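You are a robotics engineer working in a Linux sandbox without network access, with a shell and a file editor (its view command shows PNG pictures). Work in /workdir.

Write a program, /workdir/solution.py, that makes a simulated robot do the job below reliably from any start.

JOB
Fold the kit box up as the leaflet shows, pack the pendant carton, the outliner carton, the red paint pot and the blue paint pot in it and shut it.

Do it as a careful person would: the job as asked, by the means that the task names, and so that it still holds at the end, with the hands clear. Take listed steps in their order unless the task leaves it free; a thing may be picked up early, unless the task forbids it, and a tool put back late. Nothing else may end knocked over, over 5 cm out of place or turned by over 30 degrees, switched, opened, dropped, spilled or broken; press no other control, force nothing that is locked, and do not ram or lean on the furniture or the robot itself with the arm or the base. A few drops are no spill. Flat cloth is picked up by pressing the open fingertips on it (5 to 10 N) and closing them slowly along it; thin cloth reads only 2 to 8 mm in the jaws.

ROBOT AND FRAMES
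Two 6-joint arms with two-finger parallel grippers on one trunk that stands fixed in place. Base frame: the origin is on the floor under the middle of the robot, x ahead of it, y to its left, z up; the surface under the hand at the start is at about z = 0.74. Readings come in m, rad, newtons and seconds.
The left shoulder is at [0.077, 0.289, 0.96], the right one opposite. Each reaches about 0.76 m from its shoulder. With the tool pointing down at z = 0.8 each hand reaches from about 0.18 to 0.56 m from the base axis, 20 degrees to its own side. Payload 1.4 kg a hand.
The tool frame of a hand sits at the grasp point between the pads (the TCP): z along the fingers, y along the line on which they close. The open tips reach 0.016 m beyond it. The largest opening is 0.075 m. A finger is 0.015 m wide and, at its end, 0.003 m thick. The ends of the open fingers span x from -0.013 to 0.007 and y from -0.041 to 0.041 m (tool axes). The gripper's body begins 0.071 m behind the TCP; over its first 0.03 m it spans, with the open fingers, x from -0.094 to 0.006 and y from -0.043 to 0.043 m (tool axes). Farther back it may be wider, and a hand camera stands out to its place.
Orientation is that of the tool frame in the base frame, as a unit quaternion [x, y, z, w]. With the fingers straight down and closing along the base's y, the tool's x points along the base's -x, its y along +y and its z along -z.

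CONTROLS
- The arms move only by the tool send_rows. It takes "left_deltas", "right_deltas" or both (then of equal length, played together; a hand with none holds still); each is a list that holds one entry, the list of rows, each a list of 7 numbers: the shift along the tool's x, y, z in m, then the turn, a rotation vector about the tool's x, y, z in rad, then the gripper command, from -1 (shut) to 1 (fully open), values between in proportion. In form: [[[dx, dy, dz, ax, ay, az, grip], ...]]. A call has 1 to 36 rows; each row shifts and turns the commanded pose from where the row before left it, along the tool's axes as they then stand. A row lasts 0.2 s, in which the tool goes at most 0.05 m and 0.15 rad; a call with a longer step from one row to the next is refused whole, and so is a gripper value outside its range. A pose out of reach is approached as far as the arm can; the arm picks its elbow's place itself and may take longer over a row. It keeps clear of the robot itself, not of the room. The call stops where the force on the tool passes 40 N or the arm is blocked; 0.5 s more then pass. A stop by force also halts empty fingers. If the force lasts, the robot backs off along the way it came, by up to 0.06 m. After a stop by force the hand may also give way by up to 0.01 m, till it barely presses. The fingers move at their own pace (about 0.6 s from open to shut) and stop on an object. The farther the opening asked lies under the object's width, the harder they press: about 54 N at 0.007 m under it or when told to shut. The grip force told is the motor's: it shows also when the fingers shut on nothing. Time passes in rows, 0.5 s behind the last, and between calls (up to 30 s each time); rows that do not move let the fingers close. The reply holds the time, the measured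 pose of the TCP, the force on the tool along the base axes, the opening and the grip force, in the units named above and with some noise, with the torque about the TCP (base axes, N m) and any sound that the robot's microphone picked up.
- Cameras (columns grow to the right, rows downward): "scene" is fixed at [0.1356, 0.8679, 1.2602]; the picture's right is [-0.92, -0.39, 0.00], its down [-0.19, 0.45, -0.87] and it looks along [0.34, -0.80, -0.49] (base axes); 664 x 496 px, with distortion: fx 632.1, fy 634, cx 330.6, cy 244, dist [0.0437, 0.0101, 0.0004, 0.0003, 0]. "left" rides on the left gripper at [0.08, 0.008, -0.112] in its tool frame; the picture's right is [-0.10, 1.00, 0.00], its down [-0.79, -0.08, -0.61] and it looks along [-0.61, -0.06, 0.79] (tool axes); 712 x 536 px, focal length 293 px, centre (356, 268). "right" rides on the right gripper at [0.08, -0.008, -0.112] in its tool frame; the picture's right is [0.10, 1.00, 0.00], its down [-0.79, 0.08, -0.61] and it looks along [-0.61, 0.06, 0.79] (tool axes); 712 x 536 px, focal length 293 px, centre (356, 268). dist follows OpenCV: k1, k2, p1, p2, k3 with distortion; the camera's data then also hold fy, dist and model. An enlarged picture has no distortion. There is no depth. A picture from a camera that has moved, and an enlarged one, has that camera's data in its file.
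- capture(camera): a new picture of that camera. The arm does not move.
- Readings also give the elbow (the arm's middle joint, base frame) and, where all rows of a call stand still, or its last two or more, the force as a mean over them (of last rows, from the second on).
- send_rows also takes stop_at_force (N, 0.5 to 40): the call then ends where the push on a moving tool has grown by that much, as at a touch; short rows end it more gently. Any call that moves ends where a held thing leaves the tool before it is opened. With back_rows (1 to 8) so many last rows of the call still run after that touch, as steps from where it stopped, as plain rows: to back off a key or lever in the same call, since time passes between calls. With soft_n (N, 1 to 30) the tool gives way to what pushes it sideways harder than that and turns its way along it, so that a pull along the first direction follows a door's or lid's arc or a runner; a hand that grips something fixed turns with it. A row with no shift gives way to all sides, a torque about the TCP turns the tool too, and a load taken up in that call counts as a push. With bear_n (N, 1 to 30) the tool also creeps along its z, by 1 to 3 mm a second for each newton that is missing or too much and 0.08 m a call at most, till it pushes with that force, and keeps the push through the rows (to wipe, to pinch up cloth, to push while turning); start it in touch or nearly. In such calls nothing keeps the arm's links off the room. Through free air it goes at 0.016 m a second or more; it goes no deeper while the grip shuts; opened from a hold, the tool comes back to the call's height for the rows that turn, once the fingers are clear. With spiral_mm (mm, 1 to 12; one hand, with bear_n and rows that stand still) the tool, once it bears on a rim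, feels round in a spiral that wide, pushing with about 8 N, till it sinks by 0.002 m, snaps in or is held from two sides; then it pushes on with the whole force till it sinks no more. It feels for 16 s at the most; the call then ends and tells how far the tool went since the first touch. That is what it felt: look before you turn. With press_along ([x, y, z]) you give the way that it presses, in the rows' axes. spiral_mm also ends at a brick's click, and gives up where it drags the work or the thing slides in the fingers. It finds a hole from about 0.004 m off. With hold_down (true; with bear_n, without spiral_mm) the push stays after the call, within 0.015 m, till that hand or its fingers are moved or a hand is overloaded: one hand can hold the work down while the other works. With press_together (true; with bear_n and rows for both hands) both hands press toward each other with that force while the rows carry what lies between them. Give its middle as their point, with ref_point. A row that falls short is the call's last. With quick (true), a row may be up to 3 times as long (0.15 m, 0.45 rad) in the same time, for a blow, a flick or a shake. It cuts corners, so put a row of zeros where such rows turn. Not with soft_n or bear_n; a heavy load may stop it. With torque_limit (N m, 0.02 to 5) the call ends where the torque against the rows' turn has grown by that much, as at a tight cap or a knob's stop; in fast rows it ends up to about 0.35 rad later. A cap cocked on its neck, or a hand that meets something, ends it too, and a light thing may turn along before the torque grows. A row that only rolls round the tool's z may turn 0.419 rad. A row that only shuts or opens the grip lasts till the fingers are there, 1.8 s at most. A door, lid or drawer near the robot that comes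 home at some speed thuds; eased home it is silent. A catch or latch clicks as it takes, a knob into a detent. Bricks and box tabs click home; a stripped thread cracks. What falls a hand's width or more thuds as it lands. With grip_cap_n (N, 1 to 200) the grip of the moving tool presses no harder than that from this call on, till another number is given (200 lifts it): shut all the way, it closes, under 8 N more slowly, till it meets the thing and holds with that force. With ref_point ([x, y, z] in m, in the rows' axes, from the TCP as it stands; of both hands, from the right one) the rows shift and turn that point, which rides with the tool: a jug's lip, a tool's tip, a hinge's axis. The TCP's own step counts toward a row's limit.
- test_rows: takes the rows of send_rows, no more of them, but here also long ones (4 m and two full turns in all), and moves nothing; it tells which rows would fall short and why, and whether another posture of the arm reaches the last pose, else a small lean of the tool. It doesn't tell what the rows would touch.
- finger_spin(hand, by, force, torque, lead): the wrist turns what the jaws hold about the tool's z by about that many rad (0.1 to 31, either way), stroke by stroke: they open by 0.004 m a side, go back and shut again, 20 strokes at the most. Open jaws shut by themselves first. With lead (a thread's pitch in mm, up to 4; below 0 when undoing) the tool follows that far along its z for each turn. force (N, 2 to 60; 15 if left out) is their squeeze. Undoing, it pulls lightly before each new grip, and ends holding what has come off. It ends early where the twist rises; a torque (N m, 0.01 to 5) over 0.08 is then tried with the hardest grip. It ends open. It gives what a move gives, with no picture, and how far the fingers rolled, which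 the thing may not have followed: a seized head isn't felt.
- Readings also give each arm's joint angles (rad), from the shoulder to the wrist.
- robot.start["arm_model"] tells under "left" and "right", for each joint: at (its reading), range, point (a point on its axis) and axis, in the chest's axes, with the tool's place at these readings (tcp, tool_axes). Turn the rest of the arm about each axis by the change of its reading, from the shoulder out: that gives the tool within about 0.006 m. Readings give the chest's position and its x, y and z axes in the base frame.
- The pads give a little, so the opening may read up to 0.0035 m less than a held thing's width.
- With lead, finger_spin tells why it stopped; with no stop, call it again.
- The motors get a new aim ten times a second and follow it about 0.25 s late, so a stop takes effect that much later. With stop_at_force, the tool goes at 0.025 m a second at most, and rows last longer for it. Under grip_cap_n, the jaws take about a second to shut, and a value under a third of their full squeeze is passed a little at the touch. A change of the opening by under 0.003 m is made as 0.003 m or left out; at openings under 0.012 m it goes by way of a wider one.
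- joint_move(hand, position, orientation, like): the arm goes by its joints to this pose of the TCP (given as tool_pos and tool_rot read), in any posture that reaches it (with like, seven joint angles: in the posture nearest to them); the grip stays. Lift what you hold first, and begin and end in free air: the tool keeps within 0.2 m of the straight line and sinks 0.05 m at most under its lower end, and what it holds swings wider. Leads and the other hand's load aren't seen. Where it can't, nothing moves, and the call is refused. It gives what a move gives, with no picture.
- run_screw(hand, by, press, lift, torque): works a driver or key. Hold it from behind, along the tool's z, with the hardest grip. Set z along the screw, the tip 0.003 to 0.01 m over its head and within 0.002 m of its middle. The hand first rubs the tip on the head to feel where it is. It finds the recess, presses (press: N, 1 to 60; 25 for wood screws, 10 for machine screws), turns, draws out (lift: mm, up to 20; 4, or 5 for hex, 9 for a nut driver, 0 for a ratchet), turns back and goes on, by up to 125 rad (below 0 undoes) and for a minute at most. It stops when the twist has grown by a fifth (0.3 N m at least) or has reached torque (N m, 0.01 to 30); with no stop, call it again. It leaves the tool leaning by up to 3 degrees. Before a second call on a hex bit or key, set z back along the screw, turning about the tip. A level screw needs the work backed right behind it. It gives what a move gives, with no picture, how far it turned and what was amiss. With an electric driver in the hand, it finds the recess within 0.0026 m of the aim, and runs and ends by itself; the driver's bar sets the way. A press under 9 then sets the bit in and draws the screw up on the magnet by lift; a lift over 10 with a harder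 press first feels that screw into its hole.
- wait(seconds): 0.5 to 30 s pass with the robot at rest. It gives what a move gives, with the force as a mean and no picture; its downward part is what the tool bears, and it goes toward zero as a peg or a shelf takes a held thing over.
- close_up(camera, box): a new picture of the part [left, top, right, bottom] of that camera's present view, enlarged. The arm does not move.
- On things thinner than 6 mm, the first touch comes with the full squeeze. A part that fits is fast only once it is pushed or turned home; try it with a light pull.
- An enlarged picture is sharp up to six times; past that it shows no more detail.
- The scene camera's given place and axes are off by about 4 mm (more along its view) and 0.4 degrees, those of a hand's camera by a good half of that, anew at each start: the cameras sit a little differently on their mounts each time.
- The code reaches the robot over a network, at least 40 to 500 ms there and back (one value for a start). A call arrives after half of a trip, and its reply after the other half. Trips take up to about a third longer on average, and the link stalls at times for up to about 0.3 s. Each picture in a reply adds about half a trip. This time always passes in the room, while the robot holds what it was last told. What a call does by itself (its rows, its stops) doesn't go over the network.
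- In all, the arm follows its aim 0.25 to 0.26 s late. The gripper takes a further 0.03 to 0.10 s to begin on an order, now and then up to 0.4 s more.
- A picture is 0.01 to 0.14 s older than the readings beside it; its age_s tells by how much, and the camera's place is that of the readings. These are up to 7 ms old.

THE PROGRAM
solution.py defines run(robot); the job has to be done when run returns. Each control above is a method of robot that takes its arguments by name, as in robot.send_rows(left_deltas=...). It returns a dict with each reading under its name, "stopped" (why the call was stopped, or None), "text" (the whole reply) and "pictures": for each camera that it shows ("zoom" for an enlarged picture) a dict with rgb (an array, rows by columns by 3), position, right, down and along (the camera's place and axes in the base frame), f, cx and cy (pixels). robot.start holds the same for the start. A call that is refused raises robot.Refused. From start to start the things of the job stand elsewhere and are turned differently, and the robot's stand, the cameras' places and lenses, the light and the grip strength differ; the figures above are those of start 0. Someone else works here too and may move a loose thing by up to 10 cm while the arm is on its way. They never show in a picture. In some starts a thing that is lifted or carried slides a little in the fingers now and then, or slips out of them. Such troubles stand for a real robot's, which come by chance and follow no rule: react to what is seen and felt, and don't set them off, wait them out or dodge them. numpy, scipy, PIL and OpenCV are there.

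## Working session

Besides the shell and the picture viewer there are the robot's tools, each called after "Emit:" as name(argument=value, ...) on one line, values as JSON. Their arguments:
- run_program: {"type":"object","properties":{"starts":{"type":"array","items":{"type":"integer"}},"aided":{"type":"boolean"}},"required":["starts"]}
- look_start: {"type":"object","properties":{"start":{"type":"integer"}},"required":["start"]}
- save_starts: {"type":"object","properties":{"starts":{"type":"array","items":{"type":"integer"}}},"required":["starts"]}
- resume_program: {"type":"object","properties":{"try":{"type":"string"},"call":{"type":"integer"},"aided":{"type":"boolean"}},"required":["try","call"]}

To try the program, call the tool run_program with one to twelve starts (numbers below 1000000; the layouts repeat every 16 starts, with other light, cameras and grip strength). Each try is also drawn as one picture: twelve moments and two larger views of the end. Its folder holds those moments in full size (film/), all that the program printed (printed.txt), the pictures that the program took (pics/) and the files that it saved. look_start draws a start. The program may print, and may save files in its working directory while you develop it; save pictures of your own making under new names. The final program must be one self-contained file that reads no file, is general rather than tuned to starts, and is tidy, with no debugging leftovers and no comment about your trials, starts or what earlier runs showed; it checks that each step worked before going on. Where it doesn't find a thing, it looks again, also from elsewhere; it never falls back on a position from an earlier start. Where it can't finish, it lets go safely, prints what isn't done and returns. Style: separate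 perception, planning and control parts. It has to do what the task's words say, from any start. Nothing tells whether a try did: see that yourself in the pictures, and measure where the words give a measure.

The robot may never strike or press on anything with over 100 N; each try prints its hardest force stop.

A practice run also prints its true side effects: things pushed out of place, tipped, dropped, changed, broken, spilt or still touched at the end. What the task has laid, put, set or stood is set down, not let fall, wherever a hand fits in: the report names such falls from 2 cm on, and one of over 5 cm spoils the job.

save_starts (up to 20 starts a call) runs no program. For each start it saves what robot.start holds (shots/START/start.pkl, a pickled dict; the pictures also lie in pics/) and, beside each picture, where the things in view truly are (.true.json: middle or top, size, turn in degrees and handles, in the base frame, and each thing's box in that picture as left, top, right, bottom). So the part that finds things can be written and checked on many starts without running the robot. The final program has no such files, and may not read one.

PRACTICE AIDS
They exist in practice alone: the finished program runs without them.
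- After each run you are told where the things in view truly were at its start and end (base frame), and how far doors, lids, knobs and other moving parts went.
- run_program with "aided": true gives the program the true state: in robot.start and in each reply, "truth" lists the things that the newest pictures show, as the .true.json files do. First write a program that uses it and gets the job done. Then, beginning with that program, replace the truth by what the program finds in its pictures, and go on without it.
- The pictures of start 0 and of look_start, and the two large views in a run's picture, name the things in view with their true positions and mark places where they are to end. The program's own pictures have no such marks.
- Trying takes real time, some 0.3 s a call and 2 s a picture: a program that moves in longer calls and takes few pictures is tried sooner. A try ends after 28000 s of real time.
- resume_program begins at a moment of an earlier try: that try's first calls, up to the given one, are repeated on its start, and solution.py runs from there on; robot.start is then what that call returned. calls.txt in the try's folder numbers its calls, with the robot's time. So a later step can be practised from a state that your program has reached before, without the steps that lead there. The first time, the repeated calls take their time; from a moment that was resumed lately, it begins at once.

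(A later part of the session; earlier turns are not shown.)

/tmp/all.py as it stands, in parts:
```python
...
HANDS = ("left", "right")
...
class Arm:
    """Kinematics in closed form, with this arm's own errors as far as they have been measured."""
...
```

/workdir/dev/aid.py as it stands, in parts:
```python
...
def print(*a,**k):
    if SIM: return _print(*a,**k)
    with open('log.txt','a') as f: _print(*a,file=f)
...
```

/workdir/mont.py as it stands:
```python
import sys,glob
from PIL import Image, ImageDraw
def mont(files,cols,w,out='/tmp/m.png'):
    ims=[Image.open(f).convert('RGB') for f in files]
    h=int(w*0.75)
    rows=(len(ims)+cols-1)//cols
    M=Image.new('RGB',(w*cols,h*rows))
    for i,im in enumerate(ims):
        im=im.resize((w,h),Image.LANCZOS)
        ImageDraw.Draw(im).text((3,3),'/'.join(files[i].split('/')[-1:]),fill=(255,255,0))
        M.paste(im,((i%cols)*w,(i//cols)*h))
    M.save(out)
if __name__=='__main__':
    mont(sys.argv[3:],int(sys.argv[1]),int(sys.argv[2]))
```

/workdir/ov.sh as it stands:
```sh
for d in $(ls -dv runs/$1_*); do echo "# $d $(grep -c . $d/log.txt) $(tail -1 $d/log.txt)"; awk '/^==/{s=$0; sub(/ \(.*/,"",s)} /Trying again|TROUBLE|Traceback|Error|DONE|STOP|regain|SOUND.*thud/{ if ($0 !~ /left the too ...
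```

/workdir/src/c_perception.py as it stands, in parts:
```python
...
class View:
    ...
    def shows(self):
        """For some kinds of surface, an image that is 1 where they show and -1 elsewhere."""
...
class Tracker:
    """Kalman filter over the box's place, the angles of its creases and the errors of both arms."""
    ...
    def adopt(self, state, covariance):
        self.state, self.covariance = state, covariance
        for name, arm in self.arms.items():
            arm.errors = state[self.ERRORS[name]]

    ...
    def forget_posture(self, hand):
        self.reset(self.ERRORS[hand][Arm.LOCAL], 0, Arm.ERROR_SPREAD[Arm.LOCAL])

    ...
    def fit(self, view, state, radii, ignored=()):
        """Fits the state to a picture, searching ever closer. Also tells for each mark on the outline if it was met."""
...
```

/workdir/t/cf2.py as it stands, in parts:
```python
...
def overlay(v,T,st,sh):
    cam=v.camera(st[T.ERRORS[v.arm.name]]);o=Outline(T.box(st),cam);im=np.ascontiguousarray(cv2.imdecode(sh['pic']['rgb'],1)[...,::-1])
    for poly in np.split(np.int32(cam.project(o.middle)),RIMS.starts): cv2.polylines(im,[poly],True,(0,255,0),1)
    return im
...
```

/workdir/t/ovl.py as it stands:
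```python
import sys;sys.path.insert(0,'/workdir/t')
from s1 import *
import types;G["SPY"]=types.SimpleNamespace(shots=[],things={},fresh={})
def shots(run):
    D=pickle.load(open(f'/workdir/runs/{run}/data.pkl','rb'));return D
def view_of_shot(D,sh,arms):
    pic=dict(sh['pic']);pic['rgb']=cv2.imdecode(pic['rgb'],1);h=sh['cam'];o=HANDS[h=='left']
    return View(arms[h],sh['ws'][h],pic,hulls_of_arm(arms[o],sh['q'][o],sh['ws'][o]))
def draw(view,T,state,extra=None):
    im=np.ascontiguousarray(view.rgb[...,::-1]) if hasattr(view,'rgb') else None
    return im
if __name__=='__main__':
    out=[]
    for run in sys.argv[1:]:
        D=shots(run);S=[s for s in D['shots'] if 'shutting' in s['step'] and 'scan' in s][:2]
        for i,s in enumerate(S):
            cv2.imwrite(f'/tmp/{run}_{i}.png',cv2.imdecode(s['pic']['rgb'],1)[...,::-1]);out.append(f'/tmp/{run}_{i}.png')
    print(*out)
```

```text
truly, at the end (base frame, m): kit box middle [0.367, 0.018, 0.741], turned -1.0 degrees; kit box back wall middle [0.367, 0.1, 0.768], turned to 89.3 degrees (shut 90.0, open 0.0); kit box wall top middle [0.366, -0.06, 0.795], turned to 84.4 degrees (shut 90.0, open 0.0); kit box front wall middle [0.366, -0.064, 0.768], turned to 89.5 degrees (shut 90.0, open 0.0); kit box inner wall middle [0.366, -0.056, 0.769], turned to 94.7 degrees (shut 90.0, open 0.0); kit box lid flap middle [0.366, -0.053, 0.766], turned to 86.8 degrees (shut 90.0, open 0.0); kit box lid middle [0.367, 0.024, 0.791], turned to 93.2 degrees (shut 90.0, open 0.0); kit box left lid wing middle [0.298, 0.022, 0.771], turned to 98.8 degrees (shut 90.0, open 0.0); kit box left side middle [0.29, 0.019, 0.768], turned to 89.6 degrees (shut 90.0, open 0.0); kit box right side middle [0.443, 0.018, 0.768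], turned to 89.6 degrees (shut 90.0, open 0.0); leaflet middle [0.657, 0.148, 0.873], turned -83.0 degrees
truly, parts that move: kit box left side turns from 90 (shut) to 0 (open) degrees: -0 at the start, -0 to 139.8 on the way, 89.6 at the end; kit box left front ear turns from 90 (shut) to 0 (open) degrees: -0 at the start, -10.7 to 157.5 on the way, 89.6 at the end; kit box front wall turns from 90 (shut) to 0 (open) degrees: -0 at the start, -0.3 to 92 on the way, 89.5 at the end; kit box left back ear turns from 90 (shut) to 0 (open) degrees: 0 at the start, -10.7 to 145.9 on the way, 89.6 at the end; kit box back wall turns from 90 (shut) to 0 (open) degrees: -0 at the start, -1.8 to 90.5 on the way, 89.3 at the end; kit box wall top turns from 90 (shut) to 0 (open) degrees: -0 at the start, -0.1 to 87 on the way, 84.4 at the end; kit box inner wall turns from 90 (shut) to 0 (open) degrees: -0 at the start, -0.1 to 123.5 on the way, 94.7 at the end; kit box right side turns from 90 (shut) to 0 (open) degrees: -0 at the start, -0 to 138.4 on the way, 89.6 at the end

start 35: the program ran to its end; ended at 2721 s after 1073 calls; force stops 0; side effects: none; picture: runs/064_start35/film.png
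truly, at the start (base frame, m): kit box middle [0.476, 0.111, 0.741], turned 11.0 degrees; pendant carton middle [0.465, -0.229, 0.75], turned 135.0 degrees; kit box inside top [0.475, 0.112, 0.743], turned 11.0 degrees; outliner carton middle [0.503, -0.137, 0.75], turned 15.0 degrees; red paint pot middle [0.488, -0.309, 0.752], turned -92.0 degrees; blue paint pot middle [0.64, -0.234, 0.752], turned -90.0 degrees; kit box left side middle [0.374, 0.092, 0.741], turned to -0.0 degrees (shut 90.0, open 0.0); kit box left back ear middle [0.354, 0.197, 0.741], turned to 0.0 degrees (shut 90.0, open 0.0); kit box left front ear middle [0.394, -0.014, 0.741], turned to -0.0 degrees (shut 90.0, open 0.0); kit box back wall middle [0.455, 0.217, 0.741], turned to -0.0 degrees (shut 90.0, open 0.0); kit box front wall middle [0.496, 0.004, 0.741], turned to -0.0 degrees (shut 90.0, open 0.0); kit box wall top middle [0.501, -0.025, 0.741], turned to -0.0 degrees (shut 90.0, open 0.0); kit box left lid wing middle [0.345, 0.304, 0.741], turned to 0.0 degrees (shut 90.0, open 0.0); kit box inner wall middle [0.507, -0.054, 0.741], turned to -0.0 degrees (shut 90.0, open 0.0); kit box lid middle [0.436, 0.318, 0.741], turned to 0.0 degrees (shut 90.0, open 0.0); kit box right side middle [0.577, 0.13, 0.741], turned to -0.0 degrees (shut 90.0, open 0.0)
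truly, at the end (base frame, m): kit box middle [0.368, 0.018, 0.741], turned -2.0 degrees; kit box left back ear middle [0.323, 0.098, 0.768], turned to 89.6 degrees (shut 90.0, open 0.0); kit box back wall middle [0.371, 0.101, 0.768], turned to 87.8 degrees (shut 90.0, open 0.0); kit box wall top middle [0.366, -0.06, 0.795], turned to 85.8 degrees (shut 90.0, open 0.0); kit box front wall middle [0.366, -0.064, 0.768], turned to 89.5 degrees (shut 90.0, open 0.0); kit box inner wall middle [0.366, -0.057, 0.769], turned to 93.4 degrees (shut 90.0, open 0.0); kit box lid flap middle [0.366, -0.052, 0.766], turned to 85.1 degrees (shut 90.0, open 0.0); kit box lid middle [0.369, 0.025, 0.791], turned to 94.7 degrees (shut 90.0, open 0.0); kit box left lid wing middle [0.298, 0.025, 0.771], turned to 92.8 degrees (shut 90.0, open 0.0); kit box left side middle [0.292, 0.02, 0.768], turned to 89.7 degrees (shut 90.0, open 0.0); kit box right side middle [0.445, 0.016, 0.768], turned to 89.7 degrees (shut 90.0, open 0.0); cream rosebud middle [0.5, 0.689, 0.806], turned -90.0 degrees
truly, parts that move: kit box left side turns from 90 (shut) to 0 (open) degrees: -0 at the start, -0 to 134.6 on the way, 89.7 at the end; kit box left back ear turns from 90 (shut) to 0 (open) degrees: 0 at the start, -0.7 to 156.3 on the way, 89.6 at the end; kit box left front ear turns from 90 (shut) to 0 (open) degrees: -0 at the start, -0.8 to 155.6 on the way, 89.6 at the end; kit box back wall turns from 90 (shut) to 0 (open) degrees: -0 at the start, -1.6 to 90.5 on the way, 87.8 at the end; kit box front wall turns from 90 (shut) to 0 (open) degrees: -0 at the start, -0.3 to 92.3 on the way, 89.5 at the end; kit box wall top turns from 90 (shut) to 0 (open) degrees: -0 at the start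, -0.6 to 88.8 on the way, 85.8 at the end; kit box left lid wing turns from 90 (shut) to 0 (open) degrees: 0 at the start, 0 to 155.4 on the way, 92.8 at the end; kit box inner wall turns from 90 (shut) to 0 (open) degrees: -0 at the start, -0.1 to 124.6 on the way, 93.4 at the end

start 36: the program ran to its end; ended at 2622 s after 1037 calls; force stops 3, the hardest at 40 N; side effects: none; picture: runs/064_start36/film.png
truly, at the start (base frame, m): kit box middle [0.327, 0.16, 0.741], turned -4.0 degrees; pendant carton middle [0.49, 0.003, 0.75], turned 132.0 degrees; kit box inside top [0.327, 0.162, 0.743], turned -4.0 degrees; outliner carton middle [0.422, -0.104, 0.75], turned 100.0 degrees; red paint pot middle [0.301, -0.139, 0.752], turned -104.0 degrees; blue paint pot middle [0.543, -0.153, 0.752], turned 22.0 degrees; kit box front wall middle [0.321, 0.052, 0.741], turned to -0.0 degrees (shut 90.0, open 0.0); kit box wall top middle [0.319, 0.022, 0.741], turned to -0.0 degrees (shut 90.0, open 0.0); kit box left side middle [0.224, 0.167, 0.741], turned to -0.0 degrees (shut 90.0, open 0.0); kit box left front ear middle [0.218, 0.059, 0.741], turned to -0.0 degrees (shut 90.0, open 0.0); kit box inner wall middle [0.317, -0.007, 0.741], turned to -0.0 degrees (shut 90.0, open 0.0); kit box right side middle [0.43, 0.154, 0.741], turned to -0.0 degrees (shut 90.0, open 0.0); kit box right front ear middle [0.423, 0.046, 0.741], turned to -0.0 degrees (shut 90.0, open 0.0); kit box back wall middle [0.334, 0.268, 0.741], turned to -0.0 degrees (shut 90.0, open 0.0); kit box left back ear middle [0.231, 0.274, 0.741], turned to 0.0 degrees (shut 90.0, open 0.0); kit box right back ear middle [0.437, 0.261, 0.741], turned to 0.0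 degrees (shut 90.0, open 0.0)
truly, at the end (base frame, m): kit box middle [0.372, 0.014, 0.741], turned 0.0 degrees; kit box left back ear middle [0.325, 0.093, 0.768], turned to 89.5 degrees (shut 90.0, open 0.0); kit box back wall middle [0.373, 0.097, 0.768], turned to 87.8 degrees (shut 90.0, open 0.0); kit box wall top middle [0.372, -0.064, 0.795], turned to 87.4 degrees (shut 90.0, open 0.0); kit box front wall middle [0.372, -0.068, 0.768], turned to 89.5 degrees (shut 90.0, open 0.0); kit box inner wall middle [0.372, -0.06, 0.769], turned to 91.9 degrees (shut 90.0, open 0.0); kit box lid flap middle [0.372, -0.056, 0.766], turned to 85.1 degrees (shut 90.0, open 0.0); kit box lid middle [0.372, 0.021, 0.791], turned to 94.7 degrees (shut 90.0, open 0.0); kit box left lid wing middle [0.303, 0.019, 0.771], turned to 98.1 degrees (shut 90.0, open 0.0); kit box left side middle [0.296, 0.015, 0.768], turned to 89.7 degrees (shut 90.0, open 0.0); kit box right side middle [0.449, 0.014, 0.768], turned to 89.7 degrees (shut 90.0, open 0.0)
truly, parts that move: kit box front wall turns from 90 (shut) to 0 (open) degrees: -0 at the start, -0.3 to 91.2 on the way, 89.5 at the end; kit box wall top turns from 90 (shut) to 0 (open) degrees: -0 at the start, -0.2 to 90.1 on the way, 87.4 at the end; kit box left side turns from 90 (shut) to 0 (open) degrees: -0 at the start, -0 to 139.5 on the way, 89.7 at the end; kit box left front ear turns from 90 (shut) to 0 (open) degrees: -0 at the start, -10 to 162.1 on the way, 89.6 at the end; kit box inner wall turns from 90 (shut) to 0 (open) degrees: -0 at the start, -0.1 to 124.5 on the way, 91.9 at the end; kit box right side turns from 90 (shut) to 0 (open) degrees: -0 at the start, -0 to 139.6 on the way, 89.7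 at the end; kit box right front ear turns from 90 (shut) to 0 (open) degrees: -0 at the start, -10.2 to 151.8 on the way, 89.6 at the end; kit box back wall turns from 90 (shut) to 0 (open) degrees: -0 at the start, -1.5 to 90.5 on the way, 87.8 at the end

start 37: the program ran to its end; ended at 2440 s after 1030 calls; force stops 0; side effects: none; picture: runs/064_start37/film.png
truly, at the start (base frame, m): kit box middle [0.489, 0.15, 0.741], turned 12.0 degrees; pendant carton middle [0.624, -0.257, 0.75], turned 83.0 degrees; kit box inside top [0.489, 0.151, 0.743], turned 12.0 degrees; outliner carton middle [0.482, -0.213, 0.75], turned 164.0 degrees; red paint pot middle [0.315, -0.049, 0.752], turned -123.0 degrees; blue paint pot middle [0.298, -0.151, 0.752], turned -107.0 degrees; kit box left side middle [0.388, 0.129, 0.741], turned to -0.0 degrees (shut 90.0, open 0.0); kit box left front ear middle [0.41, 0.023, 0.741], turned to -0.0 degrees (shut 90.0, open 0.0); kit box left back ear middle [0.367, 0.234, 0.741], turned to 0.0 degrees (shut 90.0, open 0.0); kit box front wall middle [0.511, 0.043, 0.741], turned to -0.0 degrees (shut 90.0, open 0.0); kit box wall top middle [0.517, 0.014, 0.741], turned to -0.0 degrees (shut 90.0, open 0.0); kit box back wall middle [0.467, 0.256, 0.741], turned to -0.0 degrees (shut 90.0, open 0.0); kit box inner wall middle [0.523, -0.015, 0.741], turned to -0.0 degrees (shut 90.0, open 0.0); kit box left lid wing middle [0.356, 0.341, 0.741], turned to 0.0 degrees (shut 90.0, open 0.0); kit box lid middle [0.447, 0.356, 0.741], turned to 0.0 degrees (shut 90.0, open 0.0); kit box right side middle [0.59, 0.17, 0.741], turned to -0.0 degrees (shut 90.0, open 0.0)
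truly, at the end (base frame, m): kit box middle [0.366, 0.011, 0.741], turned -2.0 degrees; kit box left back ear middle [0.321, 0.088, 0.768], turned to 95.2 degrees (shut 90.0, open 0.0); kit box back wall middle [0.369, 0.093, 0.768], turned to 88.4 degrees (shut 90.0, open 0.0); kit box wall top middle [0.364, -0.068, 0.795], turned to 77.4 degrees (shut 90.0, open 0.0); kit box front wall middle [0.364, -0.071, 0.768], turned to 89.6 degrees (shut 90.0, open 0.0); kit box inner wall middle [0.364, -0.064, 0.77], turned to 101.6 degrees (shut 90.0, open 0.0); kit box lid flap middle [0.364, -0.06, 0.766], turned to 85.9 degrees (shut 90.0, open 0.0); kit box lid middle [0.366, 0.017, 0.791], turned to 94.1 degrees (shut 90.0, open 0.0); kit box left lid wing middle [0.294, 0.017, 0.771], turned to 88.1 degrees (shut 90.0, open 0.0); kit box left side middle [0.29, 0.013, 0.768], turned to 89.9 degrees (shut 90.0, open 0.0); kit box right side middle [0.443, 0.009, 0.768], turned to 89.6 degrees (shut 90.0, open 0.0)
truly, parts that move: kit box left side turns from 90 (shut) to 0 (open) degrees: -0 at the start, -0 to 135.9 on the way, 89.9 at the end; kit box left front ear turns from 90 (shut) to 0 (open) degrees: -0 at the start, -2.8 to 146.7 on the way, 89.6 at the end; kit box left back ear turns from 90 (shut) to 0 (open) degrees: 0 at the start, -2.8 to 163.6 on the way, 95.2 at the end; kit box front wall turns from 90 (shut) to 0 (open) degrees: -0 at the start, -0.3 to 90.6 on the way, 89.6 at the end; kit box wall top turns from 90 (shut) to 0 (open) degrees: -0 at the start, -0.1 to 79.8 on the way, 77.4 at the end; kit box back wall turns from 90 (shut) to 0 (open) degrees: -0 at the start, -1.2 to 90.5 on the way, 88.4 at the end; kit box inner wall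 turns from 90 (shut) to 0 (open) degrees: -0 at the start, -0 to 121.5 on the way, 101.6 at the end; kit box left lid wing turns from 90 (shut) to 0 (open) degrees: 0 at the start, 0 to 148.6 on the way, 88.1 at the end

start 38: the program ran to its end; ended at 2756 s after 1022 calls; force stops 0; side effects: none; picture: runs/064_start38/film.png
truly, at the start (base frame, m): kit box middle [0.419, 0.052, 0.741], turned 30.0 degrees; pendant carton middle [0.592, -0.243, 0.75], turned -132.0 degrees; kit box inside top [0.418, 0.054, 0.743], turned 30.0 degrees; outliner carton middle [0.389, -0.195, 0.75], turned -139.0 degrees; red paint pot middle [0.241, -0.331, 0.752], turned 29.0 degrees; blue paint pot middle [0.491, -0.184, 0.752], turned -90.0 degrees; kit box left back ear middle [0.275, 0.093, 0.741], turned to 0.0 degrees (shut 90.0, open 0.0); kit box left side middle [0.329, 0.0, 0.741], turned to -0.0 degrees (shut 90.0, open 0.0); kit box back wall middle [0.364, 0.146, 0.741], turned to -0.0 degrees (shut 90.0, open 0.0); kit box left lid wing middle [0.231, 0.191, 0.741], turned to 0.0 degrees (shut 90.0, open 0.0); kit box left front ear middle [0.383, -0.093, 0.741], turned to -0.0 degrees (shut 90.0, open 0.0); kit box lid middle [0.312, 0.235, 0.741], turned to -0.0 degrees (shut 90.0, open 0.0); kit box front wall middle [0.473, -0.041, 0.741], turned to -0.0 degrees (shut 90.0, open 0.0); kit box right back ear middle [0.454, 0.197, 0.741], turned to 0.0 degrees (shut 90.0, open 0.0); kit box wall top middle [0.488, -0.067, 0.741], turned to -0.0 degrees (shut 90.0, open 0.0); kit box right side middle [0.508, 0.104, 0.741], turned to -0.0 degrees (shut 90.0, open 0.0)
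truly, at the end (base frame, m): kit box middle [0.37, 0.009, 0.741], turned 1.0 degrees; kit box left back ear middle [0.322, 0.086, 0.768], turned to 89.5 degrees (shut 90.0, open 0.0); kit box back wall middle [0.369, 0.091, 0.768], turned to 87.8 degrees (shut 90.0, open 0.0); kit box wall top middle [0.371, -0.07, 0.795], turned to 85.6 degrees (shut 90.0, open 0.0); kit box front wall middle [0.371, -0.073, 0.768], turned to 89.5 degrees (shut 90.0, open 0.0); kit box inner wall middle [0.371, -0.066, 0.769], turned to 93.6 degrees (shut 90.0, open 0.0); kit box lid middle [0.37, 0.016, 0.791], turned to 94.6 degrees (shut 90.0, open 0.0); kit box left lid wing middle [0.301, 0.012, 0.771], turned to 97.5 degrees (shut 90.0, open 0.0); kit box left side middle [0.294, 0.008, 0.768], turned to 89.7 degrees (shut 90.0, open 0.0); kit box right side middle [0.447, 0.01, 0.768], turned to 89.7 degrees (shut 90.0, open 0.0)
truly, parts that move: kit box left back ear turns from 90 (shut) to 0 (open) degrees: 0 at the start, -3.4 to 143 on the way, 89.5 at the end; kit box left side turns from 90 (shut) to 0 (open) degrees: -0 at the start, -0 to 136.3 on the way, 89.7 at the end; kit box back wall turns from 90 (shut) to 0 (open) degrees: -0 at the start, -1.2 to 90.5 on the way, 87.8 at the end; kit box left lid wing turns from 90 (shut) to 0 (open) degrees: 0 at the start, 0 to 163.4 on the way, 97.5 at the end; kit box left front ear turns from 90 (shut) to 0 (open) degrees: -0 at the start, -3.4 to 158.9 on the way, 89.6 at the end; kit box lid turns from 90 (shut) to 0 (open) degrees: -0 at the start, -0.3 to 94.6 on the way, 94.6 at the end; kit box front wall turns from 90 (shut) to 0 (open) degrees: -0 at the start, -0.3 to 91.3 on the way, 89.5 at the end;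 kit box right back ear turns from 90 (shut) to 0 (open) degrees: 0 at the start, -6 to 138.6 on the way, 89.5 at the end

start 40: the program ran to its end; ended at 2508 s after 1074 calls; force stops 1, the hardest at 40 N; side effects: none; picture: runs/064_start40/film.png
truly, at the start (base frame, m): kit box middle [0.436, 0.082, 0.741], turned 164.0 degrees; pendant carton middle [0.544, -0.275, 0.75], turned 136.0 degrees; kit box inside top [0.436, 0.08, 0.743], turned 164.0 degrees; outliner carton middle [0.332, -0.347, 0.75], turned 82.0 degrees; red paint pot middle [0.407, -0.347, 0.752], turned -13.0 degrees; blue paint pot middle [0.471, -0.435, 0.752], turned -120.0 degrees; kit box right back ear middle [0.308, 0.007, 0.741], turned to 0.0 degrees (shut 90.0, open 0.0); kit box right side middle [0.337, 0.11, 0.741], turned to -0.0 degrees (shut 90.0, open 0.0); kit box right lid wing middle [0.288, -0.099, 0.741], turned to 0.0 degrees (shut 90.0, open 0.0); kit box back wall middle [0.407, -0.022, 0.741], turned to -0.0 degrees (shut 90.0, open 0.0); kit box lid flap middle [0.351, -0.216, 0.741], turned to 0.0 degrees (shut 90.0, open 0.0); kit box lid middle [0.378, -0.121, 0.741], turned to 0.0 degrees (shut 90.0, open 0.0); kit box right front ear middle [0.367, 0.214, 0.741], turned to -0.0 degrees (shut 90.0, open 0.0); kit box left lid wing middle [0.466, -0.15, 0.741], turned to 0.0 degrees (shut 90.0, open 0.0); kit box left back ear middle [0.506, -0.05, 0.741], turned to 0.0 degrees (shut 90.0, open 0.0); kit box front wall middle [0.466, 0.186, 0.741], turned to -0.0 degrees (shut 90.0, open 0.0)
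truly, at the end (base frame, m): kit box middle [0.371, -0.012, 0.741], turned -179.0 degrees; kit box right back ear middle [0.325, -0.091, 0.768], turned to 89.9 degrees (shut 90.0, open 0.0); kit box back wall middle [0.373, -0.095, 0.768], turned to 87.8 degrees (shut 90.0, open 0.0); kit box wall top middle [0.37, 0.066, 0.795], turned to 77.5 degrees (shut 90.0, open 0.0); kit box right front ear middle [0.322, 0.065, 0.768], turned to 89.6 degrees (shut 90.0, open 0.0); kit box front wall middle [0.369, 0.07, 0.768], turned to 89.6 degrees (shut 90.0, open 0.0); kit box inner wall middle [0.37, 0.063, 0.77], turned to 101.6 degrees (shut 90.0, open 0.0); kit box lid flap middle [0.37, 0.058, 0.766], turned to 85.2 degrees (shut 90.0, open 0.0); kit box lid middle [0.371, -0.019, 0.791], turned to 94.6 degrees (shut 90.0, open 0.0); kit box right lid wing middle [0.301, -0.018, 0.771], turned to 96.4 degrees (shut 90.0, open 0.0); kit box right side middle [0.294, -0.014, 0.768], turned to 89.7 degrees (shut 90.0, open 0.0); kit box left side middle [0.448, -0.011, 0.768], turned to 89.7 degrees (shut 90.0, open 0.0)
truly, parts that move: kit box right back ear turns from 90 (shut) to 0 (open) degrees: 0 at the start, -7.3 to 155.5 on the way, 89.9 at the end; kit box right side turns from 90 (shut) to 0 (open) degrees: -0 at the start, -0 to 138.2 on the way, 89.7 at the end; kit box right lid wing turns from 90 (shut) to 0 (open) degrees: 0 at the start, 0 to 161.7 on the way, 96.4 at the end; kit box back wall turns from 90 (shut) to 0 (open) degrees: -0 at the start, -1 to 90.5 on the way, 87.8 at the end; kit box lid flap turns from 90 (shut) to 0 (open) degrees: 0 at the start, 0 to 122.3 on the way, 85.2 at the end; kit box lid turns from 90 (shut) to 0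 (open) degrees: 0 at the start, -0.6 to 94.7 on the way, 94.6 at the end; kit box right front ear turns from 90 (shut) to 0 (open) degrees: -0 at the start, -7.3 to 155.2 on the way, 89.6 at the end; kit box left lid wing turns from 90 (shut) to 0 (open) degrees: 0 at the start, 0 to 160.8 on the way, 95.9 at the end
```

```bash
cd /workdir; sh ov.sh 064 | cut -c1-170; awk '/^== lifting the wing-/,0' runs/064_start28/log.txt | cut -c1-170
```

```text
# runs/064_start28 113 end call 727 t 1751
    == folding the side+ :     regain right [  9. -19.  13.  -8.  18.   8.]
    == lifting the wing- : STOP 695 stopped in row 1 (left hand): the force on the tool passed its limit at 40 N (the readings
    == lifting the wing- : Trying again: the left arm did not get through: stopped in row 1 (left hand): the force on the tool passed its limit at 40 N (the 
    == lifting the wing- :     regain left [  2.  -8.  -5. -13.   2.  -1.]
    == lifting the wing- : STOP 719 stopped in row 2 (left hand): the force on the tool passed its limit at 40 N (the readings
    == lifting the wing- : Trying again: the left arm did not get through: stopped in row 2 (left hand): the force on the tool passed its limit at 40 N (the 
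    == lifting the wing- :     regain left [  1. -12.   1. -18.  -2.   4.]
    == lifting the wing- : Traceback (most recent call last):
    == lifting the wing- : ValueError: min() iterable argument is empty
# runs/064_start29 140 end call 1026 t 2440
     :     regain left [  0.  28. -46.  32.  -3.  -5.]
    == folding the wing+ :     regain left [ 5. -8. -4.  4.  9. 16.]
    == packing the red paint pot :     regain right [ 13.  36. -68.  39.  -2.   6.]
    == packing the red paint pot : Trying again: the red paint pot is not where it should be
    == shutting the lid : DONE
# runs/064_start30 148 end call 1056 t 2957
    == folding the side- :     regain left [ -5.  -1. -31.  51. -11.  -3.]
    == packing the red paint pot : Trying again: the red paint pot is not where it should be
    == packing the red paint pot : Trying again: the left arm did not get through: row 1 (row 1: the arm would meet the robot's body; short by 0.007 m and 0.0 rad)
    == packing the red paint pot :     regain left [12. -8. 16. -6.  8. 38.]
    == packing the blue paint pot : Trying again: the blue paint pot is not in the jaws
    == packing the blue paint pot :     regain right [-0. 10. -6. -4. -1.  3.]
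    == packing the blue paint pot : Trying again: the right arm did not get through: row 1 (row 1: the arm would meet the robot's body; short by 0.008 m and 0.0 rad)
    == packing the blue paint pot :     regain right [  6.  16.  21. -44.   4.  12.]
    == shutting the lid : DONE
# runs/064_start31 140 end call 1095 t 2757
    == packing the pendant carton : Trying again: the pendant carton is not in the jaws
    == packing the red paint pot : Trying again: the red paint pot is not where it should be
    == shutting the lid : DONE
# runs/064_start32 147 end call 1098 t 2847
    == folding the side+ :     regain right [  5. -10. -13.   3.  17.  15.]
    == folding the wing+ :     regain left [  6. -11.   0.   7.  24.  22.]
    == packing the red paint pot : Trying again: the red paint pot is not where it should be
    == shutting the lid : DONE
# runs/064_start33 130 end call 939 t 2415
    == folding the front ear- : Trying again: the right arm did not get through: row 1 (row 1: the arm would meet the other arm; short by 0.004 m and 0.017 rad)
    == folding the front ear- :     regain right [ 10.  -3.   2. -11. -23.   8.]
    == folding the wing+ :     regain left [  9. -10.  -8.   8.  24.  18.]
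    == lifting the wing- : STOP 636 stopped in row 2 (left hand): the force on the tool passed its limit at 40 N (the readings
    == lifting the wing- : Trying again: the left arm did not get through: stopped in row 2 (left hand): the force on the tool passed its limit at 40 N (the 
    == lifting the wing- :     regain left [-3. -6. -9. -2.  1. -8.]
    == shutting the lid : DONE
# runs/064_start34 127 end call 920 t 2196
    == folding the side+ :     regain left [ 3. -9. 13.  1.  5. 10.]
    == folding the wing+ :     regain left [  3. -20. -16.  20.  18.  15.]
    == raising the lid :     regain right [  3. -10.  57. -29.   5.   9.]
    == shutting the lid : DONE
# runs/064_start35 137 end call 1073 t 2721
    == folding the wing+ :     regain left [ 19.  -8. -10.  10.  29.  20.]
    == packing the pendant carton : Trying again: the pendant carton is not in the jaws
    == shutting the lid : DONE
# runs/064_start36 145 end call 1037 t 2622
    == lifting the side+ : STOP 123 stopped in row 3 (left hand): the force on the tool passed its limit at 40 N (the readings
    == lifting the side+ : Trying again: the left arm did not get through: stopped in row 3 (left hand): the force on the tool passed its limit at 40 N (the 
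    == lifting the side+ :     regain left [  5. -13.  10. -14.   4.  -1.]
    == lifting the side- : STOP 300 stopped in row 3 (left hand): the force on the tool passed its limit at 40 N (the readings
    == lifting the side- : Trying again: the left arm did not get through: stopped in row 3 (left hand): the force on the tool passed its limit at 40 N (the 
    == lifting the side- :     regain left [-2. -6.  2. -4. -0. -3.]
    == lifting the wing- : STOP 736 stopped in row 3 (left hand): the force on the tool passed its limit at 40 N (the readings
    == lifting the wing- : Trying again: the left arm did not get through: stopped in row 3 (left hand): the force on the tool passed its limit at 40 N (the 
    == lifting the wing- :     regain left [ -1. -13.  -0.  -9.   3.   0.]
    == shutting the lid : DONE
# runs/064_start37 142 end call 1030 t 2440
    == latching the front wall :     regain left [ 35. 137.  48.  29.  54.  23.]
    == latching the front wall :     regain right [ -5.  -5. -14.  21. -15.  -8.]
    == folding the wing- :     regain left [ -1. -10. -20.  47.   1.  -4.]
    == packing the outliner carton : Trying again: the outliner carton is not in the jaws
    == shutting the lid : DONE
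# runs/064_start38 139 end call 1022 t 2756
    == folding the side- :     regain left [ -5.  -1. -22.  34. -19.  -5.]
    == folding the front ear- : Trying again: the right arm did not get through: row 1 (row 1: the arm would meet the other arm; short by 0.004 m and 0.017 rad)
    == folding the front ear- :     regain right [ -0.   2.  -3. -28. -19.  -6.]
    == folding the wing+ :     regain left [  5. -16.  -7.  18.  25.  20.]
    == folding the wing- :     regain left [ -2. -10.  -5.  22.  -4. -10.]
    == packing the outliner carton : Trying again: the outliner carton is not in the jaws
    == shutting the lid : Trying again: the lid is not to be seen as it should be
    == shutting the lid : Trying again: the box is not where it was
    == shutting the lid : DONE
# runs/064_start40 146 end call 1074 t 2508
    == lifting the wing+ : STOP 728 stopped in row 2 (right hand): the force on the tool passed its limit at 40 N (the reading
    == lifting the wing+ : Trying again: the right arm did not get through: stopped in row 2 (right hand): the force on the tool passed its limit at 40 N (th
    == lifting the wing+ :     regain right [ -2.  -9.   6. -21.  -7.   0.]
    == packing the red paint pot : Trying again: the red paint pot is not where it should be
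    == shutting the lid : DONE
== lifting the wing- (call 668, t 1623, real 735)
  slide left 1.00 [-77   0  32] by [-16  78]
  box [388  17] -4 [1 0] top=79/84 inner=101/95 | 91[1] 94 97
  lever left [-45 215] -1 0 36 1.06
STOP 695 stopped in row 1 (left hand): the force on the tool passed its limit at 40 N (the readings
Trying again: the left arm did not get through: stopped in row 1 (left hand): the force on the tool passed its limit at 40 N (the readings are from after the stop); the c
    withdraw     0/0 i20: 75/0/18 -0.1 0.5 0.2 0.2 0.6 0.9 1.4 r-2.8
    regain left [  2.  -8.  -5. -13.   2.  -1.]
  box [387  16] -4 [ 1 -1] w-=-1/0 | 96[1] 95 96
  lever left [-45 245] 1 0 30 0.99
STOP 719 stopped in row 2 (left hand): the force on the tool passed its limit at 40 N (the readings
Trying again: the left arm did not get through: stopped in row 2 (left hand): the force on the tool passed its limit at 40 N (the readings are from after the stop); the c
    withdraw     -1/0 i20: 74/0/16 0.2 0.4 0.3 0.3 0.8 0.9 1.7 r-2.8
    regain left [  1. -12.   1. -18.  -2.   4.]
  box [386  16] -4 [ 0 -1] be+=95/89 w-=-0/0 | 98[1] 94 97
Traceback (most recent call last):
  File "solution.py", line 2882, in run
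    job.room.start_afresh();action()
                            ~~~~~~^^
  File "solution.py", line 2723, in carry_out
    plan = self.arrange(step)
  File "solution.py", line 2688, in arrange
    self.move_box(target)
    ~~~~~~~~~~~~~^^^^^^^^
  File "solution.py", line 2661, in move_box
    if item.origin[2] == TABLE and self.in_the_way(item, way[2:], 14):
                                   ~~~~~~~~~~~~~~~^^^^^^^^^^^^^^^^^^^
  File "solution.py", line 2645, in in_the_way
    return min(item.distance(box.cloud() * (1, 1, 0) + (TABLE + 10) * Z).min() for box in boxes) < gap
           ~~~^^^^^^^^^^^^^^^^^^^^^^^^^^^^^^^^^^^^^^^^^^^^^^^^^^^^^^^^^^^^^^^^^^^^^^^^^^^^^^^^^^
ValueError: min() iterable argument is empty

    withdraw     -1/0 i20: 74/0/16 0.2 0.4 0.3 0.3 0.8 0.9 1.7 r-2.8
end call 727 t 1751
```

```bash
cd /workdir && for d in runs/064_*; do echo "# $d"; awk '/^== shutting/,0' $d/log.txt | grep "ajar\|flap [0-9]\|Trying" | cut -c1-110 | sed 's/ajar \[[^]]*\] \[[^]]*\]//' | tr '\n' ' ' | tr -s ' '; echo; done
```

```text
# runs/064_start28

# runs/064_start29
 back=91/90 lid=59/60 flap=65/63 edge [-88 105] 92 back=89/88 lid=64/65 flap=114/116 edge [-57 79] 98 flap 114 edge [-57 79] 
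# runs/064_start30
 back=91/90 lid=59/60 flap=68/64 edge [-87 104] 63 back=88/86 lid=66/68 flap=115/114 edge [-56 79] 97 flap 112 edge [-58 79] 
# runs/064_start31
 back=90/90 lid=59/58 flap=67/65 edge [-85 109] 91 back=89/89 lid=61/62 flap=116/116 edge [-54 88] 92 flap 112 edge [-57 88] 
# runs/064_start32
 back=91/90 lid=57/57 flap=62/59 edge [-86 117] 92 back=89/89 lid=60/60 flap=118/117 edge [-51 91] 92 flap 111 edge [-56 92] 
# runs/064_start33
 back=92/90 lid=58/60 flap=68/64 edge [-87 106] 94 back=89/88 lid=65/66 flap=115/115 edge [-56 79] 97 flap 114 edge [-57 79] 
# runs/064_start34
 back=90/90 lid=61/60 flap=63/61 edge [-88 105] 90 back=89/88 lid=65/66 flap=114/116 edge [-57 79] 95 flap 115 edge [-56 79] 
# runs/064_start35
 back=90/90 lid=57/56 flap=68/66 edge [-83 114] 95 back=89/90 lid=60/60 flap=118/118 edge [-51 91] 93 flap 112 edge [-55 92] 
# runs/064_start36
 back=91/90 lid=58/59 flap=63/60 edge [-88 110] 97 back=88/88 lid=64/64 flap=116/117 edge [-54 84] 97 flap 114 edge [-56 84] 
# runs/064_start37
 back=91/90 lid=56/57 flap=66/62 edge [-84 114] 62 back=90/90 lid=59/59 flap=118/116 edge [-52 91] 92 flap 110 edge [-57 92] 
# runs/064_start38
Trying again: the lid is not to be seen as it should be Trying again: the box is not where it was back=91/90 lid=56/57 flap=63/60 edge [-86 115] 61 back=89/89 lid=61/62 flap=118/113 edge [-53 87] 92 flap 111 edge [-58 88] 
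# runs/064_start40
 back=92/90 lid=58/60 flap=67/62 edge [-88 104] 92 back=90/90 lid=62/63 flap=115/115 edge [-56 84] 97 flap 110 edge [-59 84] 
```

```bash
cd /workdir && for s in 29 30 31 32 40; do echo "# $s"; awk '/^== packing the red/,/^== (packing the blue|shut)/' runs/064_start$s/log.txt | cut -c1-150; done; awk '/^== packing the blue/,/^== shut/' runs/064_start30/log.txt | cut -c1-150; awk '/^== shut/,0' runs/064_start38/log.txt | cut -c1-190
```

```text
# 29
== packing the red paint pot (call 892, t 2191, real 975)
  carry red  right 1.41 [ 593 -378] (60 -12,-21) -> [341  -7 743] (90 -0,-24)
    regain right [ 13.  36. -68.  39.  -2.   6.]
    seen (array([ 2, -1]), np.int64(0)) w55.3 true [-3 -1  0] 0
    seen None w46.7 true [-3  2  0] 0
Trying again: the red paint pot is not where it should be
  box [370  18] 0 [ 4 -4] be-=99/92 | 92[1] 96[1] 96[1] 95 91
    seen (array([2, 2]), np.int64(0)) w0.5 true [-3  7  0] 0
  carry red  right 1.46 [343 -10] (90 -0,-12) -> [342 -10 743] (90 -0,-12)
    seen (array([-3,  5]), np.int64(0)) w54.5 true [-5  5  0] 0
    seen (array([1, 1]), np.int64(0)) w46.7 true [-3  5  0] 0
== packing the blue paint pot (call 961, t 2317, real 1029)
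# 30
== packing the red paint pot (call 842, t 2431, real 1072)
  carry red  left 1.41 [ 245 -156] (-120 12,21) -> [340 -13 743] (-120 12,21)
    seen None w55.2 true [-28  53   0] 0
Trying again: the red paint pot is not where it should be
  box [368  13] 0 [ 3 -1] be-=97/89 | 95[1] 100[1] 89 93 93 87
    seen (array([-4, -1]), np.int64(0)) w0.0 true [-4 -1  0] 0
  carry red  left 1.13 [ 217 -103] (-90 8,-0) -> [340 -15 743] (0 -0,8)
    seen (array([1, 1]), np.int64(0)) w55.0 true [0 0 0] 0
Trying again: the left arm did not get through: row 1 (row 1: the arm would meet the robot's body; short by 0.007 m and 0.0 rad)
    regain left [12. -8. 16. -6.  8. 38.]
  box [367  12] 0 [ 2 -2] be-=97/89 | 89 92 90 89
    seen (array([-4, -3]), np.int64(0)) w0.0 true [-4 -4  0] 0
  carry red  right 0.63 [ 217 -102] (89 8,-12) -> [339 -16 743] (89 8,-12)
    seen (array([2, 2]), np.int64(0)) w55.2 true [ 0 -1  0] 0
    seen (array([2, 0]), np.int64(0)) w46.9 true [-1  0  0] 0
== packing the blue paint pot (call 920, t 2628, real 1144)
# 31
== packing the red paint pot (call 962, t 2483, real 1086)
  carry red  right 1.35 [ 662 -177] (30 -29,-16) -> [350 -13 743] (90 0,-34)
    seen (array([2, 2]), np.int64(0)) w55.3 true [-3  2  0] 0
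    seen None w47.5 true [-1  5  0] 0
Trying again: the red paint pot is not where it should be
  box [378  16] 0 [ 4 -4] be-=100/91 | 93[1] 97[2] 89[1] 96 93
    seen (array([-1,  6]), np.int64(0)) w0.0 true [-4  8  0] 0
  carry red  right 1.46 [352  -9] (90 -0,-12) -> [350 -12 743] (90 0,-12)
    seen (array([-1,  0]), np.int64(0)) w55.0 true [-3  2  0] 0
    seen (array([2, 0]), np.int64(0)) w46.8 true [-2  4  0] 0
== packing the blue paint pot (call 1025, t 2615, real 1138)
# 32
== packing the red paint pot (call 962, t 2549, real 1094)
  carry red  right 1.35 [590  -9] (60 -16,-29) -> [343 -13 743] (90 -0,-34)
    seen (array([1, 4]), np.int64(0)) w55.5 true [0 4 0] 0
    seen None w46.7 true [-2  0  0] 0
Trying again: the red paint pot is not where it should be
  box [373  15] 0 [1 1] top=78/88 inner=101/91 | 96[1] 97[1] 97[0] 97 89 93 98
    lag right [ -2.  15. -30.  17.  -0.  -3.]
    seen (array([ 4, -1]), np.int64(0)) w0.0 true [3 3 0] 0
  carry red  left 1.41 [342 -16] (60 -0,-0) -> [345 -13 743] (60 -0,-0)
    seen (array([0, 5]), np.int64(0)) w54.8 true [-1  4  0] 0
    seen (array([ 1, -3]), np.int64(0)) w47.0 true [ 2 -4  0] 0
== packing the blue paint pot (call 1028, t 2695, real 1151)
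# 40
== packing the red paint pot (call 933, t 2241, real 994)
  carry red  right 1.41 [ 511 -404] (60 -12,-21) -> [342  16 743] (90 0,-24)
    seen (array([-1,  4]), np.int64(0)) w55.2 true [-1  0  0] 0
    seen None w46.8 true [ 3 -1  0] 0
Trying again: the red paint pot is not where it should be
  box [370 -16] 180 [-1 -1]  | 87[1] 96[1] 98[0] 92 96
    seen (array([ 0, -1]), np.int64(0)) w0.0 true [1 0 0] 0
  carry red  left 1.45 [344  14] (-90 -0,-0) -> [342  12 743] (-90 -0,-0)
    seen (array([0, 0]), np.int64(0)) w54.6 true [1 1 0] 0
    seen (array([-1, -3]), np.int64(-360)) w46.8 true [-1 -3  0] 0
== packing the blue paint pot (call 1001, t 2363, real 1049)
== packing the blue paint pot (call 920, t 2628, real 1144)
  carry blue right 1.33 [ 248 -249] (-90 0,12) -> [395 -25 743] (90 0,-12)
    seen (array([-3, -3]), np.int64(0)) w55.0 true [-5 -4  0] 0
STOP 928 stopped in row 9 (right hand): the held thing left the tool; the commanded pose is now the
Trying again: the blue paint pot is not in the jaws
  box [367  12] 0 [ 2 -2] be-=96/89 | 82[1] 90 91 92 91
    regain right [-0. 10. -6. -4. -1.  3.]
    seen (array([ 0, -5]), np.int64(0)) w0.0 true [-2 -4  0] 0
  carry blue right 1.11 [ 224 -224] (90 -0,-12) -> [394 -27 743] (90 -0,-12)
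    seen (array([0, 2]), np.int64(0)) w54.5 true [-2  1  0] 0
Trying again: the right arm did not get through: row 1 (row 1: the arm would meet the robot's body; short by 0.008 m and 0.0 rad)
  box [366  11] 0 [ 1 -3] be-=97/89 | 90 90
    regain right [  6.  16.  21. -44.   4.  12.]
    seen (array([-4, -5]), np.int64(0)) w0.0 true [-5 -4  0] 0
  carry blue right 0.76 [ 223 -224] (60 6,10) -> [393 -28 743] (90 0,12)
    seen (array([0, 1]), np.int64(0)) w54.7 true [-1  1  0] 0
    seen (array([ 3, -1]), np.int64(-30)) w46.7 true [0 0 0] 0
== shutting the lid (call 1008, t 2843, real 1217)
== shutting the lid (call 933, t 2544, real 1092)
  push left 1.00 (0 -0,38) (0 -0,33)
Trying again: the lid is not to be seen as it should be
  box [375  10] 0 [4 0] top=79/86 inner=101/93 back=65/(90) lid=37/39 flap=63/61 be-=82/88 | 96[1] 78[1] 97[1] 94[0] 82[2] 77 62 95 91
  push left 1.00 (-0 0,32) (-0 0,33)
Trying again: the box is not where it was
  box [371  10] 1 [ 2 -1] top=79/86 back=46/44 lid=27/28 flap=76/61 | 65 62 59 91 89 64 64 52 83 84 75 61 63 58
  push left 1.00 (1 -1,35) (1 -1,33)
    ajar [0 1] [ 2 -1] back=91/90 lid=56/57 flap=63/60 edge [-86 115] 61
    ajar [-2  3] [0 1] back=89/89 lid=61/62 flap=118/113 edge [-53  87] 92
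    flap 111 edge [-58  88]
  box [372   8] 1 [ 2 -1] top=79/86 inner=101/94 back=88/88 lid=90/95 flap=86/85 w-=92/98 | 92[2] 81[5] 89 61 92 93 94
DONE
end call 1022 t 2756
```

```bash
cd /workdir && cat > t/it.py <<'E'
import sys;sys.path.insert(0,'/workdir/t')
from cf2 import *
k=0
for run in ('064_start29','064_start31','064_start32'):
    D=shots(run);S=[s for s in D['shots'] if 'red paint' in s['step']][2];arms={h:Arm(h,D['start']) for h in HANDS};v=view_of_shot(D,S,arms)
    im=np.ascontiguousarray(cv2.imdecode(S['pic']['rgb'],1)[...,::-1]);im2=np.uint8(np.dstack([v.shows['red']*127+128]*3))
    cv2.imwrite(f'/tmp/o{k}.png',np.vstack([im[100:350,230:480],im2[100:350,230:480]]));k+=1
D=shots('064_start38');arms={h:Arm(h,D['start']) for h in HANDS};T=Tracker(arms)
for s in [s for s in D['shots'] if 'shutting' in s['step']]:
    if 'see' not in s: continue
    T.adopt(*s['see'][0]['before']);v=view_of_shot(D,s,arms);T.forget_posture(s['cam']);st,_,met=T.fit(v,T.state,T.RADII);print(s['n'],s['cam'],'%.2f'%met.mean(),len(met))
    cv2.imwrite('/tmp/p%d.png'%s['n'],overlay(v,T,st,s))
E
python3 t/it.py; python3 mont.py 3 400 /tmp/o[012].png
```

```text
935 right 0.94 278
941 left 0.82 167
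954 right 0.77 295
960 right 0.90 315
963 right 0.94 253
966 left 0.32 250
972 right 0.92 302
975 left 0.83 266
978 right 0.93 269
981 left 0.81 288
993 right 0.89 327
998 right 0.92 233
1020 right 0.94 339
```

View /tmp/m.png

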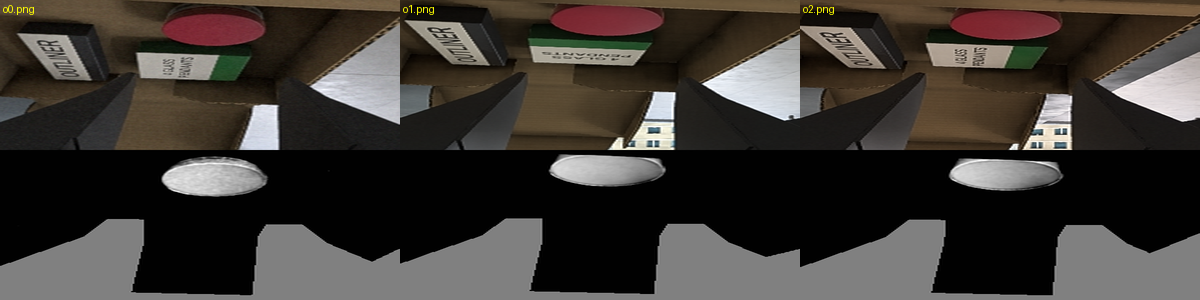

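```bash
cd /workdir && python3 mont.py 2 712 /tmp/p954.png /tmp/p963.png /tmp/p966.png /tmp/p981.png
```

```text
(no output)
```

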